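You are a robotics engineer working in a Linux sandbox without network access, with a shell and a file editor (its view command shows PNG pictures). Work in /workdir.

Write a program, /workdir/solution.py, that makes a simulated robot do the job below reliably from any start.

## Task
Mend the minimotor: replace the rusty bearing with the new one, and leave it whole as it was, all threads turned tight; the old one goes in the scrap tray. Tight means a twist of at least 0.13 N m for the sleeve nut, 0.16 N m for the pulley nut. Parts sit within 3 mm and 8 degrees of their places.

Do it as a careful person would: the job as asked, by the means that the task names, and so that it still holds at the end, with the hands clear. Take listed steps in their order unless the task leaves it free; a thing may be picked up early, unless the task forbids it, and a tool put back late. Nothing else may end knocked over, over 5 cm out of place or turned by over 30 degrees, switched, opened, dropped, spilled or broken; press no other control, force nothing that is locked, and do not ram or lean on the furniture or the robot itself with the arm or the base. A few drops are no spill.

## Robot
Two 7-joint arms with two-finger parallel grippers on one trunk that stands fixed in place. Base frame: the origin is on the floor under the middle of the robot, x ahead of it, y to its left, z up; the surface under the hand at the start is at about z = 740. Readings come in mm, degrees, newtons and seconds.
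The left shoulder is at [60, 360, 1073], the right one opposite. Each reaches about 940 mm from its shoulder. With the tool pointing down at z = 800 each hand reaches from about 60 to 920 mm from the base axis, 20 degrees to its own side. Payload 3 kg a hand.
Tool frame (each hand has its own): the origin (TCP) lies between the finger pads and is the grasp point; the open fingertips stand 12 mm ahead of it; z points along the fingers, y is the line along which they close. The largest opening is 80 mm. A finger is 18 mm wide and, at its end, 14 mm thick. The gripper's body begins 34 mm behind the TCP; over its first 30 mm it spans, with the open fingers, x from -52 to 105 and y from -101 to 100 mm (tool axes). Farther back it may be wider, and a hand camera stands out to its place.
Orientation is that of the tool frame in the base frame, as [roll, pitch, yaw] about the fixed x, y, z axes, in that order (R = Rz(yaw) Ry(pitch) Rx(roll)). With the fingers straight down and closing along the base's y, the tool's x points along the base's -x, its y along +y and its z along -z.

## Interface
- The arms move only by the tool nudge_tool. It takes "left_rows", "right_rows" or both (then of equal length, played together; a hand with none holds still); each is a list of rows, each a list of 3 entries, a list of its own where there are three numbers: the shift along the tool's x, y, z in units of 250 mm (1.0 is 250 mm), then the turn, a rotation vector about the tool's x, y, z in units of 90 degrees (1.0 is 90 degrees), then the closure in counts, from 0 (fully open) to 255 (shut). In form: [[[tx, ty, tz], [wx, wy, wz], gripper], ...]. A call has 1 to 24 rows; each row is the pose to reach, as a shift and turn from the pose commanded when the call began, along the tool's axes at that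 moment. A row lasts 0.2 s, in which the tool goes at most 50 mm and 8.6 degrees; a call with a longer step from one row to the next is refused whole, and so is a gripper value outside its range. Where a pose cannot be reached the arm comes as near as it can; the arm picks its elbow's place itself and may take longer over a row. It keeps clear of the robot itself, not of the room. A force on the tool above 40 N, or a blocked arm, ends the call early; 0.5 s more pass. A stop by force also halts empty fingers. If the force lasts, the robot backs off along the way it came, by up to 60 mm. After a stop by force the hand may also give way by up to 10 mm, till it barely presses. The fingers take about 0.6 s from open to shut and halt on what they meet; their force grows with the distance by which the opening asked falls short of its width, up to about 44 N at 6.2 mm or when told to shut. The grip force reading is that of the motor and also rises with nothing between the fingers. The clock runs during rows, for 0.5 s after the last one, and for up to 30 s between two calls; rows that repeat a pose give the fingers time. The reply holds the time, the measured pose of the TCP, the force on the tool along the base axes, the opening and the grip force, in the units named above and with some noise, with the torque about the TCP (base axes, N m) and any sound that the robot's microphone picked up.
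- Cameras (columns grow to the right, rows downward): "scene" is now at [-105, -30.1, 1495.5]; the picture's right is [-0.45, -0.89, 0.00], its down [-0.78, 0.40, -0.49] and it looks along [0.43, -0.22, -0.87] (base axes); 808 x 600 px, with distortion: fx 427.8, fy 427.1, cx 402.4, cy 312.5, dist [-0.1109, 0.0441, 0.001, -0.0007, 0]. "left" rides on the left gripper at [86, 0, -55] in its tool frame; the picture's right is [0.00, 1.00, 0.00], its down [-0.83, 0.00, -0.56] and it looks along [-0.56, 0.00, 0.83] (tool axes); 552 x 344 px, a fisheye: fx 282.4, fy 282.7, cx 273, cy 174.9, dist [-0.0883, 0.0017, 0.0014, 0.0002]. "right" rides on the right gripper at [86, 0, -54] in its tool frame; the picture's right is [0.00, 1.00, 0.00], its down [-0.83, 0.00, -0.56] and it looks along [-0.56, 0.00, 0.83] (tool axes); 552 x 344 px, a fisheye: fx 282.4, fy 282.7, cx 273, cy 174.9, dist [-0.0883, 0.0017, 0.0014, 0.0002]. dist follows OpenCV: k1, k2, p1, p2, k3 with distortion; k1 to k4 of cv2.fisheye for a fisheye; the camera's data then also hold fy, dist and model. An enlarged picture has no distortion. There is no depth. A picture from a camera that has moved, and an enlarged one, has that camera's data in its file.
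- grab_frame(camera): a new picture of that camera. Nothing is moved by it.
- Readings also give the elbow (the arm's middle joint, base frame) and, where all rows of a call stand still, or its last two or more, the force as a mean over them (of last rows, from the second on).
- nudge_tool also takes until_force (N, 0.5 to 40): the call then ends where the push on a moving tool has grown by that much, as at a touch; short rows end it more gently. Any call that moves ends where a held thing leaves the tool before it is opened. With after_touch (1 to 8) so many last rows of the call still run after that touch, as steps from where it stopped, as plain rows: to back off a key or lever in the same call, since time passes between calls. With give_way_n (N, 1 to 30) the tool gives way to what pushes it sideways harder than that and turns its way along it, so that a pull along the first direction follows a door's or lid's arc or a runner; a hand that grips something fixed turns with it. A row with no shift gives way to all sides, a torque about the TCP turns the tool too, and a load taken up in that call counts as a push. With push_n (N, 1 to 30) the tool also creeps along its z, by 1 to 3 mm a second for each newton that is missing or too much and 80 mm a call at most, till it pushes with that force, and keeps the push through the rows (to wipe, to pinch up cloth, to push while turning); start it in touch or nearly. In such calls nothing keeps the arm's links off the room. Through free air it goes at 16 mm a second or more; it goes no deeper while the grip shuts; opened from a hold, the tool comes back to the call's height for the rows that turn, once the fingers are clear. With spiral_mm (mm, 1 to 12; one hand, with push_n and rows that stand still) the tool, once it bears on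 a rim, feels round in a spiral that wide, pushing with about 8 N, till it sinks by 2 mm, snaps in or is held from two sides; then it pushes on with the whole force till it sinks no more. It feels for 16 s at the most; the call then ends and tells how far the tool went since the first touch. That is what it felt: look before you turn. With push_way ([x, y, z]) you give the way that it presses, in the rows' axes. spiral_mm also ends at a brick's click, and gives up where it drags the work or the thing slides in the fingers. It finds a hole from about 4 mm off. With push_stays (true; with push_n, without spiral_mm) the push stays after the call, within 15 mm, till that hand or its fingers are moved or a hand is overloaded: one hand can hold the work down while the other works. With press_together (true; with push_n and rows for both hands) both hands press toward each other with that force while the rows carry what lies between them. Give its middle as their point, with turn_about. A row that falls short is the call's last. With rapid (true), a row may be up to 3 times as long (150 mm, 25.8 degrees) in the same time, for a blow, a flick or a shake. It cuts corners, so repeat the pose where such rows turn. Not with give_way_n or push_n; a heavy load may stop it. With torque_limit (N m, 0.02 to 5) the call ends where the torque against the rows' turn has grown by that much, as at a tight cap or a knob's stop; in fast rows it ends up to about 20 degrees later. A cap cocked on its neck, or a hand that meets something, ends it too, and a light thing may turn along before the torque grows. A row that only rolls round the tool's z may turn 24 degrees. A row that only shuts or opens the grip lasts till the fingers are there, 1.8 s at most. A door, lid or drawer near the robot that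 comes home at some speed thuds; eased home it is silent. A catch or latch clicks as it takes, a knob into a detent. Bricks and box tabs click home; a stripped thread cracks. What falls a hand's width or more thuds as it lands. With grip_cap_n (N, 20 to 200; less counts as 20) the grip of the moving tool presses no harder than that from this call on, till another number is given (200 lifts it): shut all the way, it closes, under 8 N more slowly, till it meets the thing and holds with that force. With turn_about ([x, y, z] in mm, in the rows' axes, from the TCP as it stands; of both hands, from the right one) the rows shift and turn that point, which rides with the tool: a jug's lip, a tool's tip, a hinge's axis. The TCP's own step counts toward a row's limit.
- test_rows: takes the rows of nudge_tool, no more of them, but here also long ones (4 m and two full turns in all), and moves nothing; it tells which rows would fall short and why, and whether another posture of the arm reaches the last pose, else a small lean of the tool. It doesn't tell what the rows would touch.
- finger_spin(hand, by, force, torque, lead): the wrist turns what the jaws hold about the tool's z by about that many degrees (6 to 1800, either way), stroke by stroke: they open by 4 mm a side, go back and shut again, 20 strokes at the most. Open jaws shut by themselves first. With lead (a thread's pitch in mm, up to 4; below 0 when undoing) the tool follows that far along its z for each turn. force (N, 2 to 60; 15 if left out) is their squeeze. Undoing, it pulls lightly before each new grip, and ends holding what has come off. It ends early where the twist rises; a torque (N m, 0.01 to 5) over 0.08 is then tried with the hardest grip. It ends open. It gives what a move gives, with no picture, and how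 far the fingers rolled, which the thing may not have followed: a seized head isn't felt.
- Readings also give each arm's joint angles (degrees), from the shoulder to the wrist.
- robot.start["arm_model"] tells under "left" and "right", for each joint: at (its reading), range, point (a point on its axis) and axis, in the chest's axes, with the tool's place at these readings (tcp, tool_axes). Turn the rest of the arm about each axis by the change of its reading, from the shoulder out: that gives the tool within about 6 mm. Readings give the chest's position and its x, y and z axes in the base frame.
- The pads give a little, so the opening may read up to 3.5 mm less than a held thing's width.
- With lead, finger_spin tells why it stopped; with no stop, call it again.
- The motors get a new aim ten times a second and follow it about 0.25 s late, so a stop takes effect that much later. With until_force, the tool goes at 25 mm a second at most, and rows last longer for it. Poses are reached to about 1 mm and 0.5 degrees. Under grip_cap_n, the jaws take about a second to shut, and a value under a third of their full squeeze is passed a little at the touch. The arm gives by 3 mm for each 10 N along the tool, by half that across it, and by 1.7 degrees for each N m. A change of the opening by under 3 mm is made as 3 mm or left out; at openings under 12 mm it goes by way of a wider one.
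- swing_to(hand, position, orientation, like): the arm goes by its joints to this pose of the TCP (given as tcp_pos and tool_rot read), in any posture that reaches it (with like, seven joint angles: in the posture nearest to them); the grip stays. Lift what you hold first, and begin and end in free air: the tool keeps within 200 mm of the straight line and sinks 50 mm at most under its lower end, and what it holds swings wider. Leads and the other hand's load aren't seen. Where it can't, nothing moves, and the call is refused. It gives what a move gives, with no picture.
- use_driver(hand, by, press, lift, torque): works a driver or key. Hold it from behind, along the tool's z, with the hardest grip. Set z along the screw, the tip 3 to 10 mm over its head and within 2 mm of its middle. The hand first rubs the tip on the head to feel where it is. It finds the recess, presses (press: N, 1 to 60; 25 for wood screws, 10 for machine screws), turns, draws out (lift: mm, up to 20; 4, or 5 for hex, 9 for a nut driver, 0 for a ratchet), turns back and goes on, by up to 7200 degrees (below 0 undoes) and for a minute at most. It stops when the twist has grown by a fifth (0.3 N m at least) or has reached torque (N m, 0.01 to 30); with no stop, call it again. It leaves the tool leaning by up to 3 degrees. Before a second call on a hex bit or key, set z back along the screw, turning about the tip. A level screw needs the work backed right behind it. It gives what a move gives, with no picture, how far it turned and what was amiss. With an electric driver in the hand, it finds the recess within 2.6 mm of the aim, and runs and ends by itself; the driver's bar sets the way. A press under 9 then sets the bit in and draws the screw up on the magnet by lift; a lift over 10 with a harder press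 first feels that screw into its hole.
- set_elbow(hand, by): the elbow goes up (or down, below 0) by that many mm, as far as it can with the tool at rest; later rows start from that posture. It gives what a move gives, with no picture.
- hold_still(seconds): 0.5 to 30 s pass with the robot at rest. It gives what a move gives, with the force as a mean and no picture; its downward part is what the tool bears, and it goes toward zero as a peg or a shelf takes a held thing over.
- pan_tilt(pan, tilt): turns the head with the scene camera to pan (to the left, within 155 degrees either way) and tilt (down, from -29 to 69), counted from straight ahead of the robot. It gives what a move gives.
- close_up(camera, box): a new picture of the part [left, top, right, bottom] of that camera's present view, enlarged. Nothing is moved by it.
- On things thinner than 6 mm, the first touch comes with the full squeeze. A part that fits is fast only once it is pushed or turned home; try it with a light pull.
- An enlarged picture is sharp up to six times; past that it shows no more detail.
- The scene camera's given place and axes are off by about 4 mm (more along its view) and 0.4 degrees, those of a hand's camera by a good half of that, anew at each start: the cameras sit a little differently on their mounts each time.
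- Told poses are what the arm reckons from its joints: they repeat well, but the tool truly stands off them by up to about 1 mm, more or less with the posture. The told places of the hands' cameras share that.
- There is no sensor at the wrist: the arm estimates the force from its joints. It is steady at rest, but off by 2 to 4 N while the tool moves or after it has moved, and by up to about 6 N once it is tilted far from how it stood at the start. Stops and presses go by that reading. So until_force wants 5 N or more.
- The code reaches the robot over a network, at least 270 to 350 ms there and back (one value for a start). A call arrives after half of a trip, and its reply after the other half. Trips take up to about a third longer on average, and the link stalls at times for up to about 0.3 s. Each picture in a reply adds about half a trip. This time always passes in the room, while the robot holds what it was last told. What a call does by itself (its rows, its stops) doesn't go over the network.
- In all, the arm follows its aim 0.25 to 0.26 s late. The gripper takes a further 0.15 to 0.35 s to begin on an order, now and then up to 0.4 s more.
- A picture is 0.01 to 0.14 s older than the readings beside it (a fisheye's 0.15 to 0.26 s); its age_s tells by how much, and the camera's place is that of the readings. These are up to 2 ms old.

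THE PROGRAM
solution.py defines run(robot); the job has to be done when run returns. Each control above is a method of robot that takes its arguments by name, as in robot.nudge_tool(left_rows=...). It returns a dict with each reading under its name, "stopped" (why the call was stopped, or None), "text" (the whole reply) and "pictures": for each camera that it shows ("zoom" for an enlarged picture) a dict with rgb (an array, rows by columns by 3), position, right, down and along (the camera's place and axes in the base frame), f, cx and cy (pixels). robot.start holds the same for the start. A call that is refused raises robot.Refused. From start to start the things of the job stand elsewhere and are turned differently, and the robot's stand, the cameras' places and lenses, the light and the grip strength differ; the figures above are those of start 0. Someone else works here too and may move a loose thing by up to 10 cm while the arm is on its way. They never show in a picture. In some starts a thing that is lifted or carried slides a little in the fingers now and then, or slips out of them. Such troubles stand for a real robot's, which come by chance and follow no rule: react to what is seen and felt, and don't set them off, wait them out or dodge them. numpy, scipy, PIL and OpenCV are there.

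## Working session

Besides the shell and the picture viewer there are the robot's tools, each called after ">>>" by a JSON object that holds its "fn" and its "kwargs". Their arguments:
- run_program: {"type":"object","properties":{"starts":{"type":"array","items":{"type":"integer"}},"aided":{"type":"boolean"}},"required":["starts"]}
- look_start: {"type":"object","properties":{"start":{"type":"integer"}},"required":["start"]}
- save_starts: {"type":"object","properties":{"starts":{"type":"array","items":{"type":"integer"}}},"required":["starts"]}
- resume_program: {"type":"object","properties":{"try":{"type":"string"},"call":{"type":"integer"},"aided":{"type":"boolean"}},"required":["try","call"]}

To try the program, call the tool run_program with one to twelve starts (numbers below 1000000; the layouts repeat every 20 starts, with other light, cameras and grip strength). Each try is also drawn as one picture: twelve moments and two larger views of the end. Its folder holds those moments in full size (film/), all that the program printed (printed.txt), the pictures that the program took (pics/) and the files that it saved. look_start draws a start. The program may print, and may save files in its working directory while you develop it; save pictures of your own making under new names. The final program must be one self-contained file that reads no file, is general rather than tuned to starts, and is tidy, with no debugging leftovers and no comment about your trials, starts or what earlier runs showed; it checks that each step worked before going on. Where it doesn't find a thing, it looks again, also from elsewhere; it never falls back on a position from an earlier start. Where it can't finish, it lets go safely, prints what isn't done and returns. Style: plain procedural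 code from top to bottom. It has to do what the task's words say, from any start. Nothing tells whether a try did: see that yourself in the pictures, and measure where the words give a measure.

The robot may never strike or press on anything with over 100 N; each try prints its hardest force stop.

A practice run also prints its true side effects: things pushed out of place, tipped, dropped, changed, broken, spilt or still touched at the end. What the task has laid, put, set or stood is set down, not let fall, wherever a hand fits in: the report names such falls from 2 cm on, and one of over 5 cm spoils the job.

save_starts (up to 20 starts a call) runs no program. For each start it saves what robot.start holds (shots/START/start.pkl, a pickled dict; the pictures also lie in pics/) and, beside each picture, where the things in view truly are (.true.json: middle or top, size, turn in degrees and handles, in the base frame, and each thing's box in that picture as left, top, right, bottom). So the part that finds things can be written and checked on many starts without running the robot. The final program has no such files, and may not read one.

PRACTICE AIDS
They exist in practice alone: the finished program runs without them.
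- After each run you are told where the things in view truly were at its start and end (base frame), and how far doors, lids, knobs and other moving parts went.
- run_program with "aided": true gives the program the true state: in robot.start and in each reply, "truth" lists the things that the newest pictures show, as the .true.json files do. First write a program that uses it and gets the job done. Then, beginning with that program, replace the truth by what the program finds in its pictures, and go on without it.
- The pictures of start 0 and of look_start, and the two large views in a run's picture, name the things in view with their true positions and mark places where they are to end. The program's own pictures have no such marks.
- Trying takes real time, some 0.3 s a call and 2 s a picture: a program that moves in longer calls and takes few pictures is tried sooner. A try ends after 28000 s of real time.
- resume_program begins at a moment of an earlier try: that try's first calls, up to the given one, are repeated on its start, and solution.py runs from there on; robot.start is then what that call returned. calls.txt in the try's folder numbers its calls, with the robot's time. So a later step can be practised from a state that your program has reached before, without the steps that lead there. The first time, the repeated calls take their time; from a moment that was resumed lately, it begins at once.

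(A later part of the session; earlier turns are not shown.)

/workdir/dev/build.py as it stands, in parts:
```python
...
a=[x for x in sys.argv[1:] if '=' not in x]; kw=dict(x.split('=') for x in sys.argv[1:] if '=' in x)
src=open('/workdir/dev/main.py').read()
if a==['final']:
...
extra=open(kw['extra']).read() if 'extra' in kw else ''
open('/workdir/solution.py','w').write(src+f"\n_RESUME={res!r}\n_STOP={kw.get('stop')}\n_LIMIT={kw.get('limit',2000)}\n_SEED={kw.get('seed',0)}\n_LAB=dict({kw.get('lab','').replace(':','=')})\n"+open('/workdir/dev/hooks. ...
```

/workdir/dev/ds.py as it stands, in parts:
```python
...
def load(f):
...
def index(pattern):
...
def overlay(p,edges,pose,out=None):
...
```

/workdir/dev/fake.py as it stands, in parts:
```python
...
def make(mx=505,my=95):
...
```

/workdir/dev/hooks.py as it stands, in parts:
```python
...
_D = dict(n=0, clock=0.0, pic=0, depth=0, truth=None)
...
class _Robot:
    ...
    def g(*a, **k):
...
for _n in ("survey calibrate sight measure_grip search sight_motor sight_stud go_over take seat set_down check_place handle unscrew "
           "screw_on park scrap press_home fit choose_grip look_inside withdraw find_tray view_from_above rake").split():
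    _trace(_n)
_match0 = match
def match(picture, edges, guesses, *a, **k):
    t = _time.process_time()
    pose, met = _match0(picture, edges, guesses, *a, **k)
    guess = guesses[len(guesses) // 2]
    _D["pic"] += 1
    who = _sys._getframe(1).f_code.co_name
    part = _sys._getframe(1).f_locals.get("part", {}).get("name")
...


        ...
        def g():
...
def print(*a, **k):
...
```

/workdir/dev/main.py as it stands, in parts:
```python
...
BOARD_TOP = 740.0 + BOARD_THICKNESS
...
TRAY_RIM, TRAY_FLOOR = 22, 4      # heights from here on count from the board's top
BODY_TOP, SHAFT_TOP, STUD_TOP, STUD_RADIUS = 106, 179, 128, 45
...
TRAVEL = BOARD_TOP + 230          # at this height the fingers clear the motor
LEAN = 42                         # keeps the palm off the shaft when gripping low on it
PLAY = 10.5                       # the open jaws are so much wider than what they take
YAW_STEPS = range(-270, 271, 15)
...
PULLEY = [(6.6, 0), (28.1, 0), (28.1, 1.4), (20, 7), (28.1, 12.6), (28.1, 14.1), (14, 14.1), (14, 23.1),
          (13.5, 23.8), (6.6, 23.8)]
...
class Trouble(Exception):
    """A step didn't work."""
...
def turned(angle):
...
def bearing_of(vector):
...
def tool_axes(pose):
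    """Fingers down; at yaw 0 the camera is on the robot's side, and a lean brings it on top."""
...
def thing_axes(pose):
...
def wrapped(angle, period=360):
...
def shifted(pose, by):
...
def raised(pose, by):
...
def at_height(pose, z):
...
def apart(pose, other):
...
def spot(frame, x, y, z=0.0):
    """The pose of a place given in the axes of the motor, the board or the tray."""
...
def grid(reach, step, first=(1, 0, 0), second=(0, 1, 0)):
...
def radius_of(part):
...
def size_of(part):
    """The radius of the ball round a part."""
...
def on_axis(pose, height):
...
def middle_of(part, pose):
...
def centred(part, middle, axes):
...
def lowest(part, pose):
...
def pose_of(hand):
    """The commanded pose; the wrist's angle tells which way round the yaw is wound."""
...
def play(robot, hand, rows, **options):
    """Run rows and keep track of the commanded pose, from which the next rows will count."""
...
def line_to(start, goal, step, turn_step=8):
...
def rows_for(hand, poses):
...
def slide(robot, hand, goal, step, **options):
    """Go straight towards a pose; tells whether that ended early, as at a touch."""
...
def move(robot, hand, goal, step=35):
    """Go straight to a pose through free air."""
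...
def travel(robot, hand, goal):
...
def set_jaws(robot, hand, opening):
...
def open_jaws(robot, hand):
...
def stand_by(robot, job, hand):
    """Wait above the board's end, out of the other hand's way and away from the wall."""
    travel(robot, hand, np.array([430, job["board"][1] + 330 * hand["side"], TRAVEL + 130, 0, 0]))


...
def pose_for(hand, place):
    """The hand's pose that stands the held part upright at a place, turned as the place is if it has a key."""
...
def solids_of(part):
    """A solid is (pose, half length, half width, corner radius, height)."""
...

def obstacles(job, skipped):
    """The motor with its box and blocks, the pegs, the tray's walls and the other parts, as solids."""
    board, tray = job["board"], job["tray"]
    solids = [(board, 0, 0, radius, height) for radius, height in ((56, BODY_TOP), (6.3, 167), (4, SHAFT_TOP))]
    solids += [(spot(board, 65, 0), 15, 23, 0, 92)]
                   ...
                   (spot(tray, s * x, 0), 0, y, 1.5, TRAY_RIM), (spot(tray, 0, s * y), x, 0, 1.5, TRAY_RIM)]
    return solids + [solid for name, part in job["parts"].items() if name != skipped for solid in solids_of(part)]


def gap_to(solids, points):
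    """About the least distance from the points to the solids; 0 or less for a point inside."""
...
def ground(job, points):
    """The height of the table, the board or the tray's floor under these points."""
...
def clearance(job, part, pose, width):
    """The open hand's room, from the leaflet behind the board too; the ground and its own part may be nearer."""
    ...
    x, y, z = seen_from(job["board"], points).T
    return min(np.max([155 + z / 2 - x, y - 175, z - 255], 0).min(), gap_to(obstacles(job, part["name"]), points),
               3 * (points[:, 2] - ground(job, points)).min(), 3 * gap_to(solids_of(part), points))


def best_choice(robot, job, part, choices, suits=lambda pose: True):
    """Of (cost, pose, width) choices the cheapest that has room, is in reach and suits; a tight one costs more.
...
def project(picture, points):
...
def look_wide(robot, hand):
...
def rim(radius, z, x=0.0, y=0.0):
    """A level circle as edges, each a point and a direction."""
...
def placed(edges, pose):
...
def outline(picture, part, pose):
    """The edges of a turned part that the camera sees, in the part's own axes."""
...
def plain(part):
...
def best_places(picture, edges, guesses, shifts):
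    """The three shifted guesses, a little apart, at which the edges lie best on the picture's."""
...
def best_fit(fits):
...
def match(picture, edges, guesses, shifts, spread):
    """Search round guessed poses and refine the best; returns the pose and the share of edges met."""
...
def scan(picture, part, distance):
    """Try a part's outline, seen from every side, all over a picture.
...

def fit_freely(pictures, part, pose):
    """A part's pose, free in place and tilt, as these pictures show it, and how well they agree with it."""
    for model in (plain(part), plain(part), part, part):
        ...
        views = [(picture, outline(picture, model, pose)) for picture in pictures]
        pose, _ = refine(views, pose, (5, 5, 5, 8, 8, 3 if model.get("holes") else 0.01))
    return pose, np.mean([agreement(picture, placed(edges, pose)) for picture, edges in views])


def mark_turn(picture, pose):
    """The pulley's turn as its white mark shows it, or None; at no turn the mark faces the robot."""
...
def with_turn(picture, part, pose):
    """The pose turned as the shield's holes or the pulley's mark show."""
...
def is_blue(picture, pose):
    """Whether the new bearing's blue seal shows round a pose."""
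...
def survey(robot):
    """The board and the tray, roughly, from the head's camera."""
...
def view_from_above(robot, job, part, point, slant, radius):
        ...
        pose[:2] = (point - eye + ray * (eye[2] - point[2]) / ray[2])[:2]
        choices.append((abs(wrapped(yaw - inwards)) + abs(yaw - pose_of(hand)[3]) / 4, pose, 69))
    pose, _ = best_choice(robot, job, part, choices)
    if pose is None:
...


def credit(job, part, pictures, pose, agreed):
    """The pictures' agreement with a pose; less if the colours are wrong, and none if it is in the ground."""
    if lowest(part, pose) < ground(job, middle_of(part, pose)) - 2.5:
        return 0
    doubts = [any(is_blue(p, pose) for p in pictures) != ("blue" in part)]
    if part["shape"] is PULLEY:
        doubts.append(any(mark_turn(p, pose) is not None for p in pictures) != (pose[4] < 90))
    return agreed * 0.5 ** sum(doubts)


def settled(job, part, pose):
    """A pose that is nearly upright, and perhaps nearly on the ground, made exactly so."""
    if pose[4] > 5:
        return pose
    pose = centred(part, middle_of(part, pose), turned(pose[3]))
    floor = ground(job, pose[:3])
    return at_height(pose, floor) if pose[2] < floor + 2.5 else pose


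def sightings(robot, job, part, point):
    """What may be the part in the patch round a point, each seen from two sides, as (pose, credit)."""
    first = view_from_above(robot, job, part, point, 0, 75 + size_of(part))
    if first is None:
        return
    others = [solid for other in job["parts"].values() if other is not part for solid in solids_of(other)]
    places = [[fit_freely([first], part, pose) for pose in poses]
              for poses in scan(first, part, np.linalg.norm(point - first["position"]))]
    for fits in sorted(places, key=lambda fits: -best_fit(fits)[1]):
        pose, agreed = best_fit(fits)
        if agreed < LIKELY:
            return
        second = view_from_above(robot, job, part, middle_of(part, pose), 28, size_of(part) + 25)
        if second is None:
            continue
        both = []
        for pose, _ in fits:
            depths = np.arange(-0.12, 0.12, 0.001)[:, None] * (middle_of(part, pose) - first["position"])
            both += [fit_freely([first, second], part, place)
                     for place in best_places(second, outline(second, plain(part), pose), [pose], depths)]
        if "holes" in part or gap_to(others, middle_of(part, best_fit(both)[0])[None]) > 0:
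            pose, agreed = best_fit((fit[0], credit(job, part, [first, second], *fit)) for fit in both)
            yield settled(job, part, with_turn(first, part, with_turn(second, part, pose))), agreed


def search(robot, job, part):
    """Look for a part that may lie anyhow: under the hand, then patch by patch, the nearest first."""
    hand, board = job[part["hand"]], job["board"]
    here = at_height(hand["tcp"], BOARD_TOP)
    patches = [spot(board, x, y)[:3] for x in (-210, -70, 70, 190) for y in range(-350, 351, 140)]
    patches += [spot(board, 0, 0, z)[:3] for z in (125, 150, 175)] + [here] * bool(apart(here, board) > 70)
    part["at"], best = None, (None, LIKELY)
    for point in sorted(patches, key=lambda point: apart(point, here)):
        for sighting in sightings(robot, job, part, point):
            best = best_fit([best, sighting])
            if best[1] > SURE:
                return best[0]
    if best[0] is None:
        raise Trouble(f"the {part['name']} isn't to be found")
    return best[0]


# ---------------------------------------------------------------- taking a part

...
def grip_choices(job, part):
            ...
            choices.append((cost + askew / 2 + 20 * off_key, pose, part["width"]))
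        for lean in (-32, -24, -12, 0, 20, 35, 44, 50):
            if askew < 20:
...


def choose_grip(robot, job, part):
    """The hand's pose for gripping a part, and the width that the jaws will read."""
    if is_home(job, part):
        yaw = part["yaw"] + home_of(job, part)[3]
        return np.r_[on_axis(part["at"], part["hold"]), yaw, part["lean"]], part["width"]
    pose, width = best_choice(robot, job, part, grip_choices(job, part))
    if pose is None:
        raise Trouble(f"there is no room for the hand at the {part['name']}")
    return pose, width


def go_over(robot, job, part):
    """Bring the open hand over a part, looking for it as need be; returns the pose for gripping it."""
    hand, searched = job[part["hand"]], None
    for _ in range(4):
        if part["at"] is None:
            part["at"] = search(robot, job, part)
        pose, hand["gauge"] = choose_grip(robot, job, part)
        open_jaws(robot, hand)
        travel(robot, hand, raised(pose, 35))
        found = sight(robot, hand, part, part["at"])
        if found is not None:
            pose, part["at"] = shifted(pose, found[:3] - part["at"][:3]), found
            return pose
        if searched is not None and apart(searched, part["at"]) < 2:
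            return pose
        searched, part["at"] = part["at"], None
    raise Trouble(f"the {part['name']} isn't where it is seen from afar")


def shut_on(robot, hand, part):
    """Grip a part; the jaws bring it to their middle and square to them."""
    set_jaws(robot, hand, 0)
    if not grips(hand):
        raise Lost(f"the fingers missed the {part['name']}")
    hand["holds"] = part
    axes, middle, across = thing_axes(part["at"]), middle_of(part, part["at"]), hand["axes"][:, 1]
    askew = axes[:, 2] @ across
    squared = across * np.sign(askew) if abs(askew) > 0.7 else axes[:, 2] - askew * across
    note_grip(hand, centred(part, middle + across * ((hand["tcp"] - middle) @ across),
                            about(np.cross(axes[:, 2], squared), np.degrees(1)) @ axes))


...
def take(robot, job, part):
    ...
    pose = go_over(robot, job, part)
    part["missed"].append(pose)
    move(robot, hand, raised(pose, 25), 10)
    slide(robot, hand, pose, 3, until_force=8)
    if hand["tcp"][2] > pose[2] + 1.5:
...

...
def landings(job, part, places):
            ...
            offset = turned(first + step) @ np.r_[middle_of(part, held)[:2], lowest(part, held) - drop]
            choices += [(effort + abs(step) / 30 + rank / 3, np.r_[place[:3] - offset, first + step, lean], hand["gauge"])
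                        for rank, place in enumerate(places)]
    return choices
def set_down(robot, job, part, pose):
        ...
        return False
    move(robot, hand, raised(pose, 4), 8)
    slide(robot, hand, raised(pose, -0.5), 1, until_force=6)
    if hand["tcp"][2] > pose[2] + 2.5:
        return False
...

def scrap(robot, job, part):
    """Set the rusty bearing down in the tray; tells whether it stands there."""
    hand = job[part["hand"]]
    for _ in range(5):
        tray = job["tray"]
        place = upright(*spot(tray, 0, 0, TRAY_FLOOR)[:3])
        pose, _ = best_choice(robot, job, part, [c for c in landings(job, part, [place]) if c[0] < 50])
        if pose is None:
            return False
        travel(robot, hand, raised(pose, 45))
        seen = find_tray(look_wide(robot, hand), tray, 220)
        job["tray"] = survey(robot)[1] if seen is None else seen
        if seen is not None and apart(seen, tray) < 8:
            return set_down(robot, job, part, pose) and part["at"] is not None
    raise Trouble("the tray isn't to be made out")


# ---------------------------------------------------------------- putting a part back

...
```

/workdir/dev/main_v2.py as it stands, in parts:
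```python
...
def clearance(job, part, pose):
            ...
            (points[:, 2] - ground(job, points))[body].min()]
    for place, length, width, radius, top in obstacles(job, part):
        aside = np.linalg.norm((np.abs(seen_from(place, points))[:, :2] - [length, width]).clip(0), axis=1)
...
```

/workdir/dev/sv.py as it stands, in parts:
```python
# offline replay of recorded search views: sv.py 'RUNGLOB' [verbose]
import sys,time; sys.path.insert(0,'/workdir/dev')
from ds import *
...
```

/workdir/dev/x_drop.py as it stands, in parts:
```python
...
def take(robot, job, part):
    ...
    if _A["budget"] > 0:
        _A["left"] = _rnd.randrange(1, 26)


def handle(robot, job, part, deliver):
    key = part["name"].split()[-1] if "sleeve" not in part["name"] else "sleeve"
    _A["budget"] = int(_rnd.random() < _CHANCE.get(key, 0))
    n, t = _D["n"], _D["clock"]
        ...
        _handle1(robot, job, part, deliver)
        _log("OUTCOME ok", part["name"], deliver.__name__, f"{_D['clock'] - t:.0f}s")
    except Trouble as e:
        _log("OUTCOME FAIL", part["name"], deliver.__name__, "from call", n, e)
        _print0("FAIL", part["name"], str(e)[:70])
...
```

View /workdir/view/a.png

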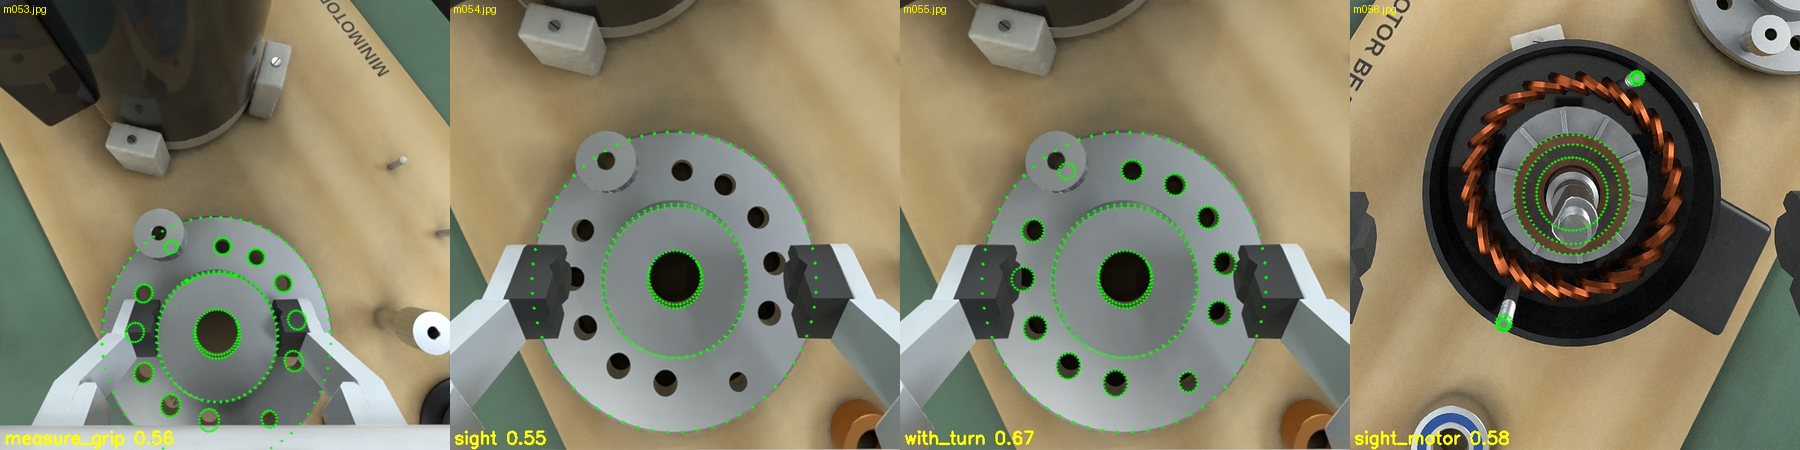

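```bash
cd /workdir; python3 - <<'EOF'
s=open('dev/main.py').read()
def rep(a,b):
    global s
    assert s.count(a)==1,(a,s.count(a))
    s=s.replace(a,b)
def between(a,b):
    return s[s.index(a):s.index(b)]
# --- fits
rep('''def fit_freely(pictures, part, pose):
    """A part's pose, free in place and tilt, as these pictures show it, and how well they agree with it."""''',
'''def fit_freely(pictures, part, pose, sway=8):
    """A part's pose, free in place and tilt, as these pictures show it, and how well they agree with it."""''')
rep('(5, 5, 5, 8, 8, 3 if model.get("holes") else 0.01))','(5, 5, 5, sway, sway, 3 if model.get("holes") else 0.01))')
rep(between('def credit(','def settled('),'''def credit(job, part, pictures, pose, agreed):
    """The pictures' agreement with a pose: none if the part can't be there, and less for each doubt."""
    points = np.concatenate([placed(rim(r, z), pose)[:, 0] for r, z in part["shape"]])
    height = lowest(part, pose) - ground(job, middle_of(part, pose))
    blue = any(is_blue(picture, pose) for picture in pictures)
    if height < -2.5 or gap_to(obstacles(job, part, BODY_TOP - 20), points) < -3 or blue > ("blue" in part):
        return 0
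    square = min(abs(pose[4] - tilt) for tilt in (0, 80, 90, 180)) < 5
    doubts = [blue < ("blue" in part), not (square and height < 2.5) and gap_to(obstacles(job, part), points) > 3]
    if part["shape"] is PULLEY:
        doubts.append(any(mark_turn(picture, pose) is not None for picture in pictures) != (pose[4] < 90))
    return agreed * (1 if square else 0.85) * 0.5 ** sum(doubts)


''')
rep(between('def sightings(','# ---------------------------------------------------------------- taking a part'),'''def sightings(robot, job, part, point):
    """What may be the part in the patch round a point, each seen from two sides, as (pose, credit)."""
    first = view_from_above(robot, job, part, point, 0, 75 + size_of(part))
    if first is None:
        return
    places = [[fit_freely([first], part, pose) for pose in poses]
              for poses in scan(first, part, np.linalg.norm(point - first["position"]))]
    for fits in sorted(places, key=lambda fits: -best_fit(fits)[1]):
        pose, agreed = best_fit(fits)
        middle = middle_of(part, pose)
        second = view_from_above(robot, job, part, middle, 28, size_of(part) + 25) if agreed > LIKELY else None
        if second is None:
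            continue
        pictures, both = [first, second], []
        for guess, sway in [(centred(part, middle, np.eye(3)), 0.01)] + [(fit[0], 8) for fit in fits]:
            depths = np.arange(-0.12, 0.12, 0.001)[:, None] * (middle_of(part, guess) - first["position"])
            both += [fit_freely(pictures, part, place, sway)
                     for place in best_places(second, outline(second, plain(part), guess), [guess], depths)]
        pose, agreed = best_fit((fit[0], credit(job, part, pictures, *fit)) for fit in both)
        yield settled(job, part, with_turn(first, part, with_turn(second, part, pose))), agreed


def search(robot, job, part):
    """Look for a part that may lie anyhow, patch by patch, first along the way that it was last carried."""
    hand, board = job[part["hand"]], job["board"]
    ends = [at_height(place, BOARD_TOP) for place in (hand["tcp"], part.get("taken at", hand["tcp"]))]
    patches = [spot(board, x, y)[:3] for x in (-190, -70, 70, 170) for y in range(-350, 351, 140)]
    patches += [spot(board, 0, 0, z)[:3] for z in (150, 120, 175)] + [ends[0]] * bool(apart(ends[0], board) > 70)
    part["at"], best = None, (None, LIKELY)
    for point in sorted(patches, key=lambda point: 1.3 * apart(point, ends[0]) + apart(point, ends[1])):
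        for sighting in sightings(robot, job, part, point):
            best = best_fit([best, sighting])
            if best[1] > SURE:
                return best[0]
    if best[0] is None:
        raise Trouble(f"the {part['name']} isn't to be found")
    return best[0]


''')
# --- obstacles
rep('''def obstacles(job, skipped):
    """The motor with its box and blocks, the pegs, the tray's walls and the other parts, as solids."""''','''def obstacles(job, part, body_top=BODY_TOP):
    """The motor with its box and blocks, the pegs, the tray's walls and the other parts, as solids."""''')
rep('((56, BODY_TOP), (6.3, 167)','((56, body_top), (6.3, 167)')
rep('''    return solids + [solid for name, part in job["parts"].items() if name != skipped for solid in solids_of(part)]''',
'''    others = [other for other in job["parts"].values() if other["name"] != part["name"]]
    return solids + [solid for other in others for solid in solids_of(other)]''')
s=s.replace('obstacles(job, part["name"])','obstacles(job, part)')
rep('''        choices.append((abs(wrapped(yaw - inwards)) + abs(yaw - pose_of(hand)[3]) / 4, pose, 69))
''','''        if pose[0] > NEAREST:
            choices.append((abs(wrapped(yaw - inwards)) + abs(yaw - pose_of(hand)[3]) / 4, pose, 69))
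''')
rep('''LEAN = 42  ''','''NEAREST = 230                     # the hands look no nearer to the trunk than this
LEAN = 42  ''')
rep('''    """Wait above the board's end, out of the other hand's way and away from the wall."""
    travel(robot, hand, np.array([430, job["board"][1] + 330 * hand["side"], TRAVEL + 130, 0, 0]))''',
'''    """Wait beyond the board's end, out of the other hand's way and short of the wall."""
    travel(robot, hand, np.array([430, job["board"][1] + 480 * hand["side"], TRAVEL + 130, 0, 0]))''')
# --- taking
rep(between('def choose_grip(','def shut_on('),'''def choose_grip(robot, job, part):
    """The hand's pose for gripping a part and the width that the jaws will read; None for both if there is no room."""
    if is_home(job, part):
        yaw = part["yaw"] + home_of(job, part)[3]
        return np.r_[on_axis(part["at"], part["hold"]), yaw, part["lean"]], part["width"]
    return best_choice(robot, job, part, grip_choices(job, part))


def drag_out(robot, job, part):
    """Press the shut fingertips on a part that lies too tight for a grip, and draw it to where there is room."""
    hand, middle, choices = job[part["hand"]], middle_of(part, part["at"]), []
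    low = at_height(middle, lowest(part, part["at"]))
    way = max((35 * turned(angle)[:, 0] for angle in range(0, 360, 15)),
              key=lambda way: sum(room_at(job, part, low + share * way) / share for share in (0.2, 0.4, 0.7, 1)))
    for yaw in YAW_STEPS:
        for lean in (-32, -20, 0, 20, 35, 50):
            tip = tool_axes([0, 0, 0, yaw, lean]) @ [-9 * np.sign(lean), 0, 12]
            choices.append((abs(lean) / 5 + abs(yaw) / 30, raised(np.r_[2 * middle - low - tip, yaw, lean], 4), -PLAY))
    pose, _ = best_choice(robot, job, part, choices, lambda pose: clearance(job, part, shifted(pose, way), -PLAY) > 1)
    if pose is None:
        raise Trouble(f"there is no room for the hand at the {part['name']}")
    set_jaws(robot, hand, 0)
    travel(robot, hand, raised(pose, 15))
    slide(robot, hand, raised(pose, -10), 1.5, until_force=6)
    start = raised(pose_of(hand), -1.5)
    play(robot, hand, rows_for(hand, line_to(start, shifted(start, way), 2.5)), until_force=25)
    move(robot, hand, raised(pose_of(hand), 35), 12)


def go_over(robot, job, part):
    """Bring the open hand over a part, looking for it as need be; returns the pose for gripping it."""
    hand, before = job[part["hand"]], None
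    for _ in range(6):
        if part["at"] is None:
            part["at"] = search(robot, job, part)
        pose, width = choose_grip(robot, job, part)
        if pose is None:
            drag_out(robot, job, part)
        else:
            hand["gauge"] = width
            open_jaws(robot, hand)
            travel(robot, hand, raised(pose, 35))
            found = sight(robot, hand, part, part["at"])
            if found is not None:
                pose, part["at"] = shifted(pose, found[:3] - part["at"][:3]), found
                return pose
            if before is not None and np.linalg.norm(middle_of(part, before) - middle_of(part, part["at"])) < 2.5:
                return pose
        before, part["at"] = part["at"], None
    raise Trouble(f"the hand doesn't get at the {part['name']}")


''')
rep('''    part["missed"].append(pose)
''','''    part["missed"].append(pose)
    part["taken at"] = pose[:3]
''')
# --- setting down
rep('''    move(robot, hand, raised(pose, 4), 8)
    slide(robot, hand, raised(pose, -0.5), 1, until_force=6)
''','''    move(robot, hand, raised(pose, 12), 8)
    slide(robot, hand, raised(pose, -0.5), 1.2, until_force=6)
''')
rep(between('def scrap(','# ---------------------------------------------------------------- putting a part back'),'''def scrap(robot, job, part):
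    """Set the rusty bearing down in the tray; tells whether it stands there."""
    hand = job[part["hand"]]
    for _ in range(5):
        tray = job["tray"]
        choices = [choice for choice in landings(job, part, [spot(tray, 0, 0, TRAY_FLOOR)]) if choice[0] < 50]
        pose, _ = best_choice(robot, job, part, choices, lambda pose: pose[4] > 15)
        if pose is None:
            return False
        travel(robot, hand, raised(pose, 60))
        seen = find_tray(look_wide(robot, hand), tray, 220)
        job["tray"] = survey(robot)[1] if seen is None else seen
        if seen is not None and apart(seen, tray) < 8:
            return set_down(robot, job, part, pose) and part["at"] is not None
    raise Trouble("the tray isn't to be made out")


''')
rep('''            choices += [(effort + abs(step) / 30 + rank / 3, np.r_[place[:3] - offset, first + step, lean], hand["gauge"])
                        for rank, place in enumerate(places)]''','''            choices += [(effort + abs(step) / 30 + rank / 3, np.r_[place[:3] - offset, first + step, lean],
                         hand["gauge"]) for rank, place in enumerate(places)]''')
open('dev/main.py','w').write(s)
h=open('dev/hooks.py').read()
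h=h.replace('view_from_above rake','drag_out')
open('dev/hooks.py','w').write(h)
EOF
awk 'length>120{print FILENAME": "FNR}' dev/main.py
cat > /tmp/t4.py <<'EOF'
import sys; sys.path.insert(0,'/workdir/dev')
from sv import *
from multiprocessing import Pool
def one(files):
    ds,job,part,out,asked=replay(files); T=truths(ds)
    err=lambda p:min([np.linalg.norm(c-p) for c in T],default=99)
    inview=min([np.linalg.norm(c[:2]-ds[0]['point'][:2]) for c in T],default=999)
    return files[0][14:-4],part['name'],inview,ds[0]['point'][2]-757,[(err(M.middle_of(part,p)),m,p[4]) for p,m in out]
G=[g for g in groups('030_*') if len(g)>1 and 'shield' not in load(g[0])['part']]
print(len(G))
with Pool(2) as P: R=P.map(one,G,1)
pickle.dump(R,open('/tmp/R.pkl','wb'))
EOF
(OMP_NUM_THREADS=1 OPENBLAS_NUM_THREADS=1 timeout 560 python3 /tmp/t4.py); python3 - <<'EOF'
import pickle,numpy as np
R=pickle.load(open('/tmp/R.pkl','rb'))
T=[(m,n,p,round(e,1),round(t)) for n,p,i,z,o in R for e,m,t in o if e<3.5]; F=[(m,n,p,round(e,1),round(t)) for n,p,i,z,o in R for e,m,t in o if e>=3.5]
print(len(T),np.percentile([x[0] for x in T],[0,5,10,50]).round(2),len(F))
for x in sorted(T)[:12]: print('T %.2f'%x[0],*x[1:])
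for x in sorted(F)[::-1][:12]: print('F %.2f'%x[0],*x[1:])
EOF
```

```text
206
93 [0.   0.   0.28 0.5 ] 281
T 0.00 030_start0/m052 right sleeve nut 1.1 0
T 0.00 030_start0/m067 rusty bearing 1.5 0
T 0.00 030_start7/m045 right sleeve nut 1.4 0
T 0.00 030_start8/m082 right sleeve nut 2.3 0
T 0.00 030_start8/m088 right sleeve nut 2.3 0
T 0.00 030_start8/m158 right sleeve nut 2.3 0
T 0.00 030_start9/m044 right sleeve nut 1.6 0
T 0.22 030_start6/m058 right sleeve nut 2.1 7
T 0.27 030_start7/m271 pulley 1.1 0
T 0.28 030_start8/m053 pulley 1.7 91
T 0.29 030_start9/m129 left sleeve nut 3.1 89
T 0.31 030_start7/m248 collar 0.7 0
F 0.30 030_start9/m132 left sleeve nut 3.5 88
F 0.29 030_start8/m114 new bearing 176.4 0
F 0.29 030_start7/m139 new bearing 105.9 0
F 0.29 030_start0/m084 new bearing 128.3 0
F 0.29 030_start3/m062 left sleeve nut 138.8 88
F 0.28 030_start9/m247 pulley nut 1422.1 86
F 0.26 030_start9/m109 right sleeve nut 4.8 14
F 0.24 030_start9/m081 new bearing 4.1 0
F 0.23 030_start9/m084 new bearing 4.2 0
F 0.23 030_start7/m215 collar 183.8 76
F 0.22 030_start7/m226 collar 99 83
F 0.21 030_start10/m083 rusty bearing 99 83
```

```bash
cd /workdir; python3 - <<'EOF'
s=open('dev/main.py').read()
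a='''    points = np.concatenate([placed(rim(r, z), pose)[:, 0] for r, z in part["shape"]])
'''
b='''    corners = np.array(part["shape"])
    points = np.concatenate([placed(rim(r, z), pose)[:, 0] for r, z in (corners + np.roll(corners, 1, 0)) / 2]
                            + [placed(rim(r, z), pose)[:, 0] for r, z in corners])
'''
assert a in s
open('dev/main.py','w').write(s.replace(a,b))
EOF
cat > dev/sv1.py <<'EOF'
# sv1.py name... : overlay + all fits of those groups -> view/a.png
from sv import *
ims=[]; c0=M.credit
for name in sys.argv[1:]:
    run,m=name.split('/'); files=[g for g in groups(run) if g[0].endswith(m+'.pkl')][0]; rec=[]
    def credit(job,part,pictures,pose,agreed):
        c=c0(job,part,pictures,pose,agreed); rec.append((c,agreed,pose,pictures)); return c
    M.credit=credit
    ds,job,part,out,asked=replay(files); T=truths(ds)
    err=lambda p:min([np.linalg.norm(c-M.middle_of(part,p)) for c in T],default=99)
    near=sorted([r for r in rec if err(r[2])<12],key=lambda r:-r[0]-r[1]/100); seen=set(); txt=[]
    for c,a,p,_ in near:
        k=(round(p[4]/3),round(c,1))
        if k not in seen: seen.add(k); txt.append(f'c{c:.2f} a{a:.2f} t{p[4]:.0f} e{err(p):.1f} low{M.lowest(part,p)-757:.1f}')
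    print(name,part['name'],(M.middle_of(part,near[0][2])-job['board'][:3]).round(),' | '.join(txt[:5]))
    for pic in near[0][3]:
        im=overlay(pic,M.outline(pic,part,near[0][2]),near[0][2]); u,v=M.project(pic,M.middle_of(part,near[0][2])); h=pic['f']*(M.size_of(part)+12)/np.linalg.norm(near[0][2][:3]-pic['position'])
        ims.append(cv2.warpAffine(im,np.array([[150/h,0,150-u*150/h],[0,150/h,150-v*150/h]]),(300,300),flags=cv2.INTER_CUBIC))
cv2.imwrite('/workdir/view/a.png',np.vstack([np.hstack(ims[0::2]),np.hstack(ims[1::2])]))
EOF
cd dev; python3 sv1.py 030_start0/m067 030_start6/m058 030_start7/m271 030_start8/m053 030_start9/m129 030_start9/m081
```

```text
030_start0/m067 rusty bearing [  -1. -106.   -4.] c0.00 a0.21 t0 e11.0 low-10.1 | c0.00 a0.19 t40 e1.0 low-10.9 | c0.00 a0.19 t41 e1.0 low-11.2 | c0.00 a0.16 t16 e4.4 low-9.4 | c0.00 a0.16 t32 e4.3 low-11.6
030_start6/m058 right sleeve nut [-19.  73.  16.] c0.22 a0.51 t7 e2.1 low-1.0 | c0.21 a0.50 t8 e2.3 low-1.2 | c0.11 a0.13 t46 e9.0 low7.9 | c0.11 a0.21 t0 e11.6 low11.6 | c0.11 a0.12 t49 e9.4 low6.7
030_start7/m271 pulley [-26. 180.  11.] c0.27 a0.27 t0 e1.5 low-0.9 | c0.00 a0.19 t149 e8.3 low-13.4 | c0.00 a0.14 t148 e9.9 low-15.1 | c0.00 a0.14 t20 e9.6 low-18.0 | c0.00 a0.13 t37 e8.2 low-22.0
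030_start8/m053 pulley [  3. 154.  29.] c0.28 a0.28 t91 e1.7 low0.6 | c0.00 a0.11 t90 e11.2 low-10.0
030_start9/m129 left sleeve nut [-41. 193.   9.] c0.29 a0.29 t89 e3.1 low-0.7 | c0.14 a0.28 t89 e4.5 low2.6 | c0.07 a0.07 t0 e7.3 low-0.1 | c0.06 a0.14 t171 e11.5 low1.1 | c0.06 a0.13 t169 e11.7 low1.3
030_start9/m081 new bearing [ -96. -125.   10.] c0.24 a0.49 t1 e4.1 low3.2 | c0.08 a0.19 t40 e10.7 low-1.8 | c0.07 a0.17 t46 e11.6 low-1.0 | c0.00 a0.23 t38 e3.2 low-8.6 | c0.00 a0.22 t35 e3.7 low-7.6
```

View /workdir/view/a.png

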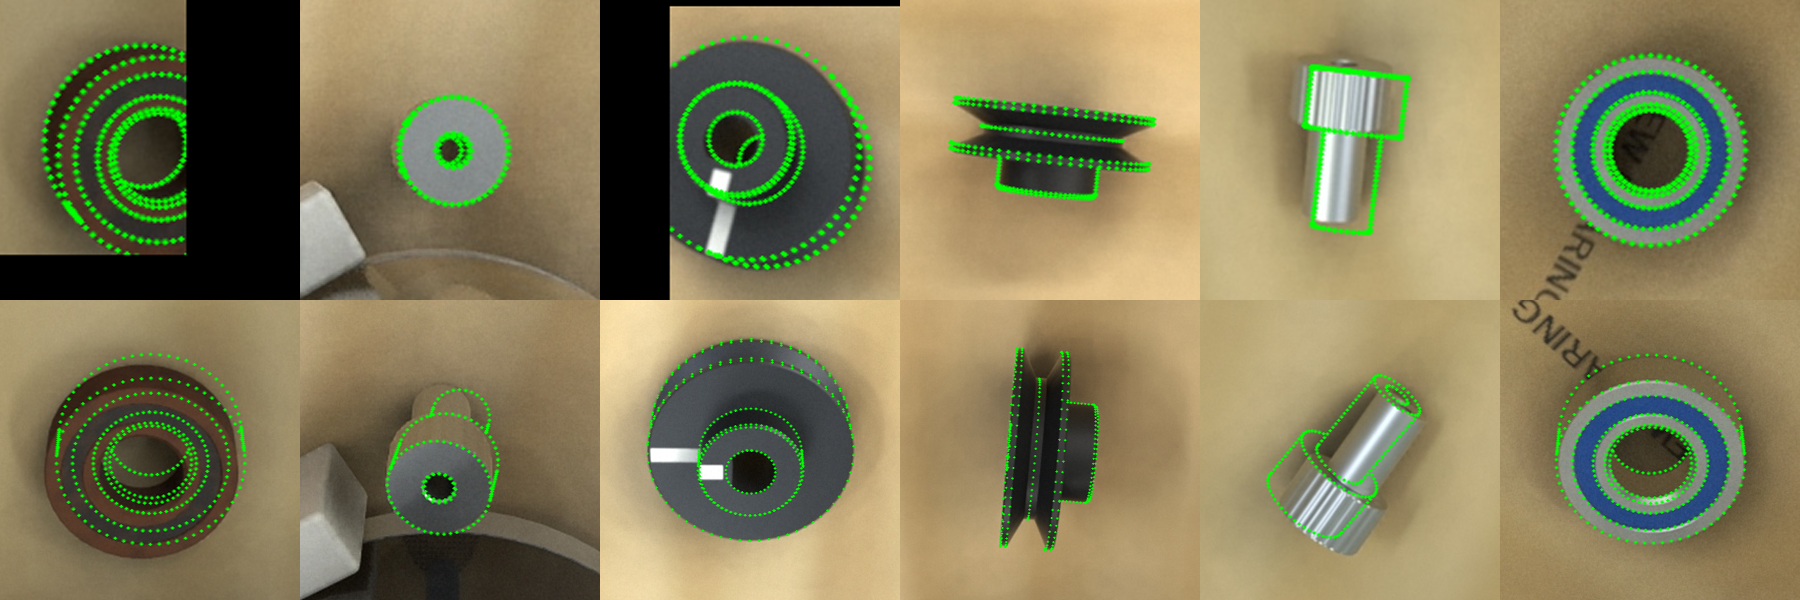

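```bash
cd /workdir; python3 - <<'EOF'
s=open('dev/main.py').read()
def rep(a,b):
    global s
    assert s.count(a)==1,(a,s.count(a))
    s=s.replace(a,b)
rep('''    if height < -2.5 or gap_to(obstacles(job, part, BODY_TOP - 20), points) < -3 or blue > ("blue" in part):
        return 0
    square = min(abs(pose[4] - tilt) for tilt in (0, 80, 90, 180)) < 5
    doubts = [blue < ("blue" in part), not (square and height < 2.5) and gap_to(obstacles(job, part), points) > 3]
''','''    if height < -4.5 or gap_to(obstacles(job, part, BODY_TOP - 20), points) < -3 or blue > ("blue" in part):
        return 0
    square = min(abs(pose[4] - tilt) for tilt in (0, 80, 90, 180)) < 5
    borne = (square and height < 4.5) or gap_to(obstacles(job, part), points) < 3
    doubts = [blue < ("blue" in part), not borne, 0.25 * (not square), 0.4 * (height < -2.2)]
''')
rep('''    return agreed * (1 if square else 0.85) * 0.5 ** sum(doubts)''','''    return agreed * 0.5 ** sum(doubts)''')
rep('if pose[2] < floor + 2.5 else pose','if pose[2] < floor + 4.5 else pose')
rep('''        pictures, both = [first, second], []
        for guess, sway in [(centred(part, middle, np.eye(3)), 0.01)] + [(fit[0], 8) for fit in fits]:
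''','''        pictures, both, level = [first, second], [], centred(part, middle, np.eye(3))
        level, _ = match(first, outline(first, plain(part), level), [level], grid(4, 0.4), LEVEL)
        for guess, sway in [(level, 0.01)] + [(fit[0], 8) for fit in fits]:
''')
open('dev/main.py','w').write(s)
s=open('dev/x_drop.py').read()
rep('''        _A["left"] = _rnd.randrange(1, 26)
''','''        if _rnd.random() < _CHANCE.get("pocket", 0):
            hand = job[part["hand"]]
            a = _rnd.uniform(0, 200) * hand["side"]
            place = spot(job["board"], *(turned(a)[:2, 0] * (56 + radius_of(part) + _rnd.uniform(1, 12))), 0)
            pose = pose_for(hand, place)
            travel(robot, hand, raised(pose, 200))
            slide(robot, hand, raised(pose, 150), 10, until_force=10)
            _A["left"] = 0
            move(robot, hand, pose_of(hand))
        _A["left"] = _rnd.randrange(1, 26)
''')
rep('''    _A["budget"] = int(''','''    _A["budget"] = int(_D["clock"] < _LIMIT - 200 and ''')
rep('''deliver.__name__, f"''','''f"''')
rep('''deliver.__name__, "from''','''"from''')
open('dev/x_drop.py','w').write(s)
h=open('dev/hooks.py').read()
h=h.replace('''    t = _time.process_time()
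    pose, met = _match0(picture, edges, guesses, *a, **k)
''','''    t = _time.process_time()
    pose, met = _match0(picture, edges, guesses, *a, **k)
    if _sys._getframe(1).f_code.co_name == "sightings" or _sys._getframe(2).f_code.co_name in ("fit_freely", "sightings"):
        return pose, met
''')
open('dev/hooks.py','w').write(h)
EOF
cd dev; python3 sv1.py 030_start6/m058 030_start9/m081; cd ..; cat dev/fake.py | head -50; cat /tmp/t1.py | head -40
```

```text
030_start6/m058 right sleeve nut [-21.  73.  15.] c0.70 a0.70 t0 e0.6 low-0.6 | c0.21 a0.51 t7 e2.1 low-1.0 | c0.21 a0.50 t8 e2.3 low-1.2 | c0.11 a0.13 t46 e9.0 low7.9 | c0.10 a0.12 t49 e9.4 low6.7
030_start9/m081 new bearing [ -96. -125.   10.] c0.49 a0.49 t1 e4.1 low3.2 | c0.08 a0.19 t40 e10.7 low-1.8 | c0.07 a0.17 t46 e11.6 low-1.0 | c0.06 a0.20 t43 e10.7 low-2.7 | c0.00 a0.23 t38 e3.2 low-8.6
import sys,pickle,time; sys.path.insert(0,'/workdir/dev')
import numpy as np, main as M
np.set_printoptions(precision=1, suppress=True, linewidth=200)
class Robot:
    start=pickle.load(open('/workdir/shots/0/start.pkl','rb'))
    def test_rows(self,**k): return dict(text='ok')
def make(mx=505,my=95):
    r=Robot(); job=dict(parts=M.make_parts(),left=M.make_hand(r,'left',1),right=M.make_hand(r,'right',-1))
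    b=M.upright(mx,my,757); job['board']=b; job['tray']=M.spot(b,-5,-255)
    for h in ('left','right'): job[h]['motor']=b.copy()
    for p in job['parts'].values(): p['at']=None if 'blue' in p else M.home_of(job,p)
    return r,job
def grab(job,part,pose,width):
    h=job[part['hand']]; h['tcp'],h['axes']=pose[:3].copy(),M.tool_axes(pose); h['aim']=h['tcp'],h['axes']; h['wrist']=(pose[3]-M.azimuth(h,pose))*h['side']
    h['gauge']=width; h['squeeze']=40; h['width']=width; h['opening']=0
    M.shut_on(None,h,part); part['at']=None; return h
import sys; sys.path.insert(0,'/workdir/dev')
from fake import *
r,job=make(); B=np.r_[job['board'][:3],0,0]
def sd(robot,job,p,pose):
    h=job[p['hand']]; held=M.held_pose(h,pose); rest=M.at_rest(job,p,held)
    print('land',pose-B,f"gap {M.clearance(job,p,pose,h['gauge']):.1f} tilt {held[4]:.0f} drop {M.lowest(p,held)-M.lowest(p,rest):.1f}",end=' ')
    h['holds']=None; p['at']=rest; return True
M.set_down=sd
def step(p):
    t=time.time(); pose,w=M.choose_grip(r,job,p); g=M.clearance(job,p,pose,w); h=grab(job,p,pose,w)
    print(f"  {p['name'][:12]:12s} grip",pose-B,w,f"gap {g:.1f}",end=' '); ok=M.park(r,job,p); print(ok,f"t {time.time()-t:.1f}"); return ok
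for p in list(job['parts'].values())[:6]: step(p)
r,job=make()
def lay(p,x,y,tilt,head,z=0):
    at=M.centred(p,M.spot(job['board'],x,y)[:3],M.thing_axes([0,0,0,0,tilt,head])); return M.raised(at,757+z-M.lowest(p,at))
P=job['parts']
for n in list(P)[:3]: P[n]['at']=M.spot(job['board'],*P[n]['park'])
for n,x,y,tilt,head,z in [('left sleeve nut',-20,120,79,h,0) for h in (0,90,270)]+[('left sleeve nut',-30,205,79,200,0),('left sleeve nut',0,76,79,0,0),('pulley nut',0,78,0,0,0),('pulley nut',40,140,180,0,0),('pulley',40,140,180,0,0),('pulley',0,85,0,90,0),('collar',40,140,90,0,0),('collar',96,0,0,0,0)]:
    p=P[n]; old=p['at']; p['at']=lay(p,x,y,tilt,head,z); print((x,y,tilt,head))
    try:
        for k in range(5):
            if step(p) or p['at'][4]<5 and 'key' not in p: break
    except M.Trouble as e: print('  ',e)
    p['at']=old
```

```bash
cd /workdir; cat > /tmp/t5.py <<'EOF'
import sys; sys.path.insert(0,'/workdir/dev')
from fake import *
class Got(Exception): pass
def sj(*a): raise Got
M.set_jaws=sj
def lay(job,p,x,y,tilt,head,z=0):
    at=M.centred(p,M.spot(job['board'],x,y)[:3],M.thing_axes([0,0,0,0,tilt,head])); return M.raised(at,757+z-M.lowest(p,at))
for n,tilt in (('pulley nut',0),('left sleeve nut',0),('left sleeve nut',79),('collar',0),('pulley',0),('rusty bearing',0)):
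    r,job=make(); P=job['parts']; p=P[n]; out=[]
    for m in P:
        if m==n: break
        P[m]['at']=M.spot(job['board'],*P[m]['park'])
    side=job[p['hand']]['side']
    for a in (0,25,45,70,90,110,135,160,180,-90):
        for rad in np.arange(57,130,1.0):
            x,y=M.turned(a*side)[:2,0]*rad; at=lay(job,p,x,y,tilt,a*side+90)
            pts=np.concatenate([M.placed(M.rim(r_,z),at)[:,0] for r_,z in p['shape']])
            if M.gap_to(M.obstacles(job,p),pts)>1: break
        p['at']=at; t=time.time(); pose,w=M.choose_grip(r,job,p)
        if pose is not None: out.append(f'{a}/r{rad:.0f}:grip{pose[4]:.0f}'); continue
        try: M.drag_out(r,job,p)
        except Got:
            tb=sys.exc_info()[2].tb_next.tb_frame.f_locals; out.append(f'{a}/r{rad:.0f}:drag{tb["pose"][4]:.0f}>{M.bearing_of(tb["way"])*side:.0f}({time.time()-t:.0f}s)')
        except M.Trouble: out.append(f'{a}/r{rad:.0f}:NONE')
    print(n,tilt,' '.join(out),flush=True)
EOF
python3 /tmp/t5.py
```

```text
pulley nut 0 0/r95:NONE 25/r90:NONE 45/r89:grip-24 70/r71:NONE 90/r71:NONE 110/r71:NONE 135/r89:grip-32 160/r71:NONE 180/r71:grip44 -90/r71:NONE
left sleeve nut 0 0/r91:NONE 25/r80:NONE 45/r85:grip35 70/r67:NONE 90/r67:NONE 110/r67:NONE 135/r85:grip-24 160/r67:NONE 180/r67:grip44 -90/r67:NONE
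left sleeve nut 79 0/r91:NONE 25/r88:NONE 45/r85:grip-24 70/r76:drag50>105(1s) 90/r67:NONE 110/r80:drag50>60(1s) 135/r85:grip-32 160/r76:drag50>-165(1s) 180/r67:NONE -90/r67:NONE
collar 0 0/r94:NONE 25/r86:NONE 45/r87:grip-24 70/r70:NONE 90/r70:NONE 110/r70:NONE 135/r87:grip-32 160/r70:NONE 180/r70:grip44 -90/r70:NONE
pulley 0 0/r110:NONE 25/r109:drag20>45(2s) 45/r103:grip-12 70/r95:grip44 90/r86:grip-32 110/r95:grip-24 135/r103:grip-12 160/r95:grip-24 180/r86:grip-32 -90/r86:grip50
rusty bearing 0 0/r102:NONE 25/r99:NONE 45/r95:grip-24 70/r83:grip-24 90/r78:drag50>90(2s) 110/r83:grip-24 135/r95:grip42 160/r83:grip42 180/r78:grip42 -90/r78:NONE
```

```bash
cd /workdir; python3 - <<'EOF'
s=open('dev/main.py').read()
def rep(a,b):
    global s
    assert s.count(a)==1,(a,s.count(a))
    s=s.replace(a,b)
rep('''    for yaw in YAW_STEPS:
        for lean in (-32, -20, 0, 20, 35, 50):
            tip = tool_axes([0, 0, 0, yaw, lean]) @ [-9 * np.sign(lean), 0, 12]
            choices.append((abs(lean) / 5 + abs(yaw) / 30, raised(np.r_[2 * middle - low - tip, yaw, lean], 4), -PLAY))
''','''    top = 2 * middle - low + way / 35 * radius_of(part) * 0.4 * (part["at"][4] % 180 < 20)
    for yaw in YAW_STEPS:
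        for lean in (-45, -38, -25, 0, 25, 45, 55, 61):
            tip = tool_axes([0, 0, 0, yaw, lean]) @ [-9 * np.sign(lean), 0, 12]
            choices.append((abs(lean) / 5 + abs(yaw) / 30, raised(np.r_[top - tip, yaw, lean], 3), -PLAY))
''')
rep('for lean in (-32, -24, -12, 0, 20, 35, 44, 50):','for lean in (-38, -32, -24, -12, 0, 20, 35, 44, 50, 58):')
open('dev/main.py','w').write(s)
EOF
python3 /tmp/t5.py
```

```text
pulley nut 0 0/r95:NONE 25/r90:NONE 45/r89:grip-24 70/r71:drag61>105(3s) 90/r71:drag-38>90(3s) 110/r71:drag61>75(3s) 135/r89:grip-32 160/r71:drag61>-165(3s) 180/r71:grip44 -90/r71:drag55>-90(3s)
left sleeve nut 0 0/r91:NONE 25/r80:NONE 45/r85:grip35 70/r67:drag61>90(3s) 90/r67:grip-38 110/r67:drag-45>90(3s) 135/r85:grip-24 160/r67:drag61>180(3s) 180/r67:grip44 -90/r67:grip58
left sleeve nut 79 0/r91:NONE 25/r88:NONE 45/r85:grip-24 70/r76:drag45>105(1s) 90/r67:NONE 110/r80:drag55>60(1s) 135/r85:grip-32 160/r76:drag61>-165(1s) 180/r67:NONE -90/r67:NONE
collar 0 0/r94:NONE 25/r86:NONE 45/r87:grip-24 70/r70:drag61>105(3s) 90/r70:drag55>90(3s) 110/r70:drag61>75(4s) 135/r87:grip-32 160/r70:drag-45>-165(4s) 180/r70:grip44 -90/r70:drag55>-90(3s)
pulley 0 0/r110:NONE 25/r109:NONE 45/r103:grip-12 70/r95:grip44 90/r86:grip-32 110/r95:grip-24 135/r103:grip-12 160/r95:grip-24 180/r86:grip-32 -90/r86:grip50
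rusty bearing 0 0/r102:NONE 25/r99:drag25>60(3s) 45/r95:grip-24 70/r83:grip-24 90/r78:drag25>90(3s) 110/r83:grip-24 135/r95:grip42 160/r83:grip42 180/r78:grip42 -90/r78:drag25>-135(3s)
```

```bash
cd /workdir; python3 dev/build.py extra=dev/x_drop.py lab=nut:1,pulley:0.7,collar:1,sleeve:1,bearing:1,shield:0.3,pocket:0.3 seed=1 limit=1600 && python3 -c "import solution" && rm -f log.txt
```

```text
(no output)
```

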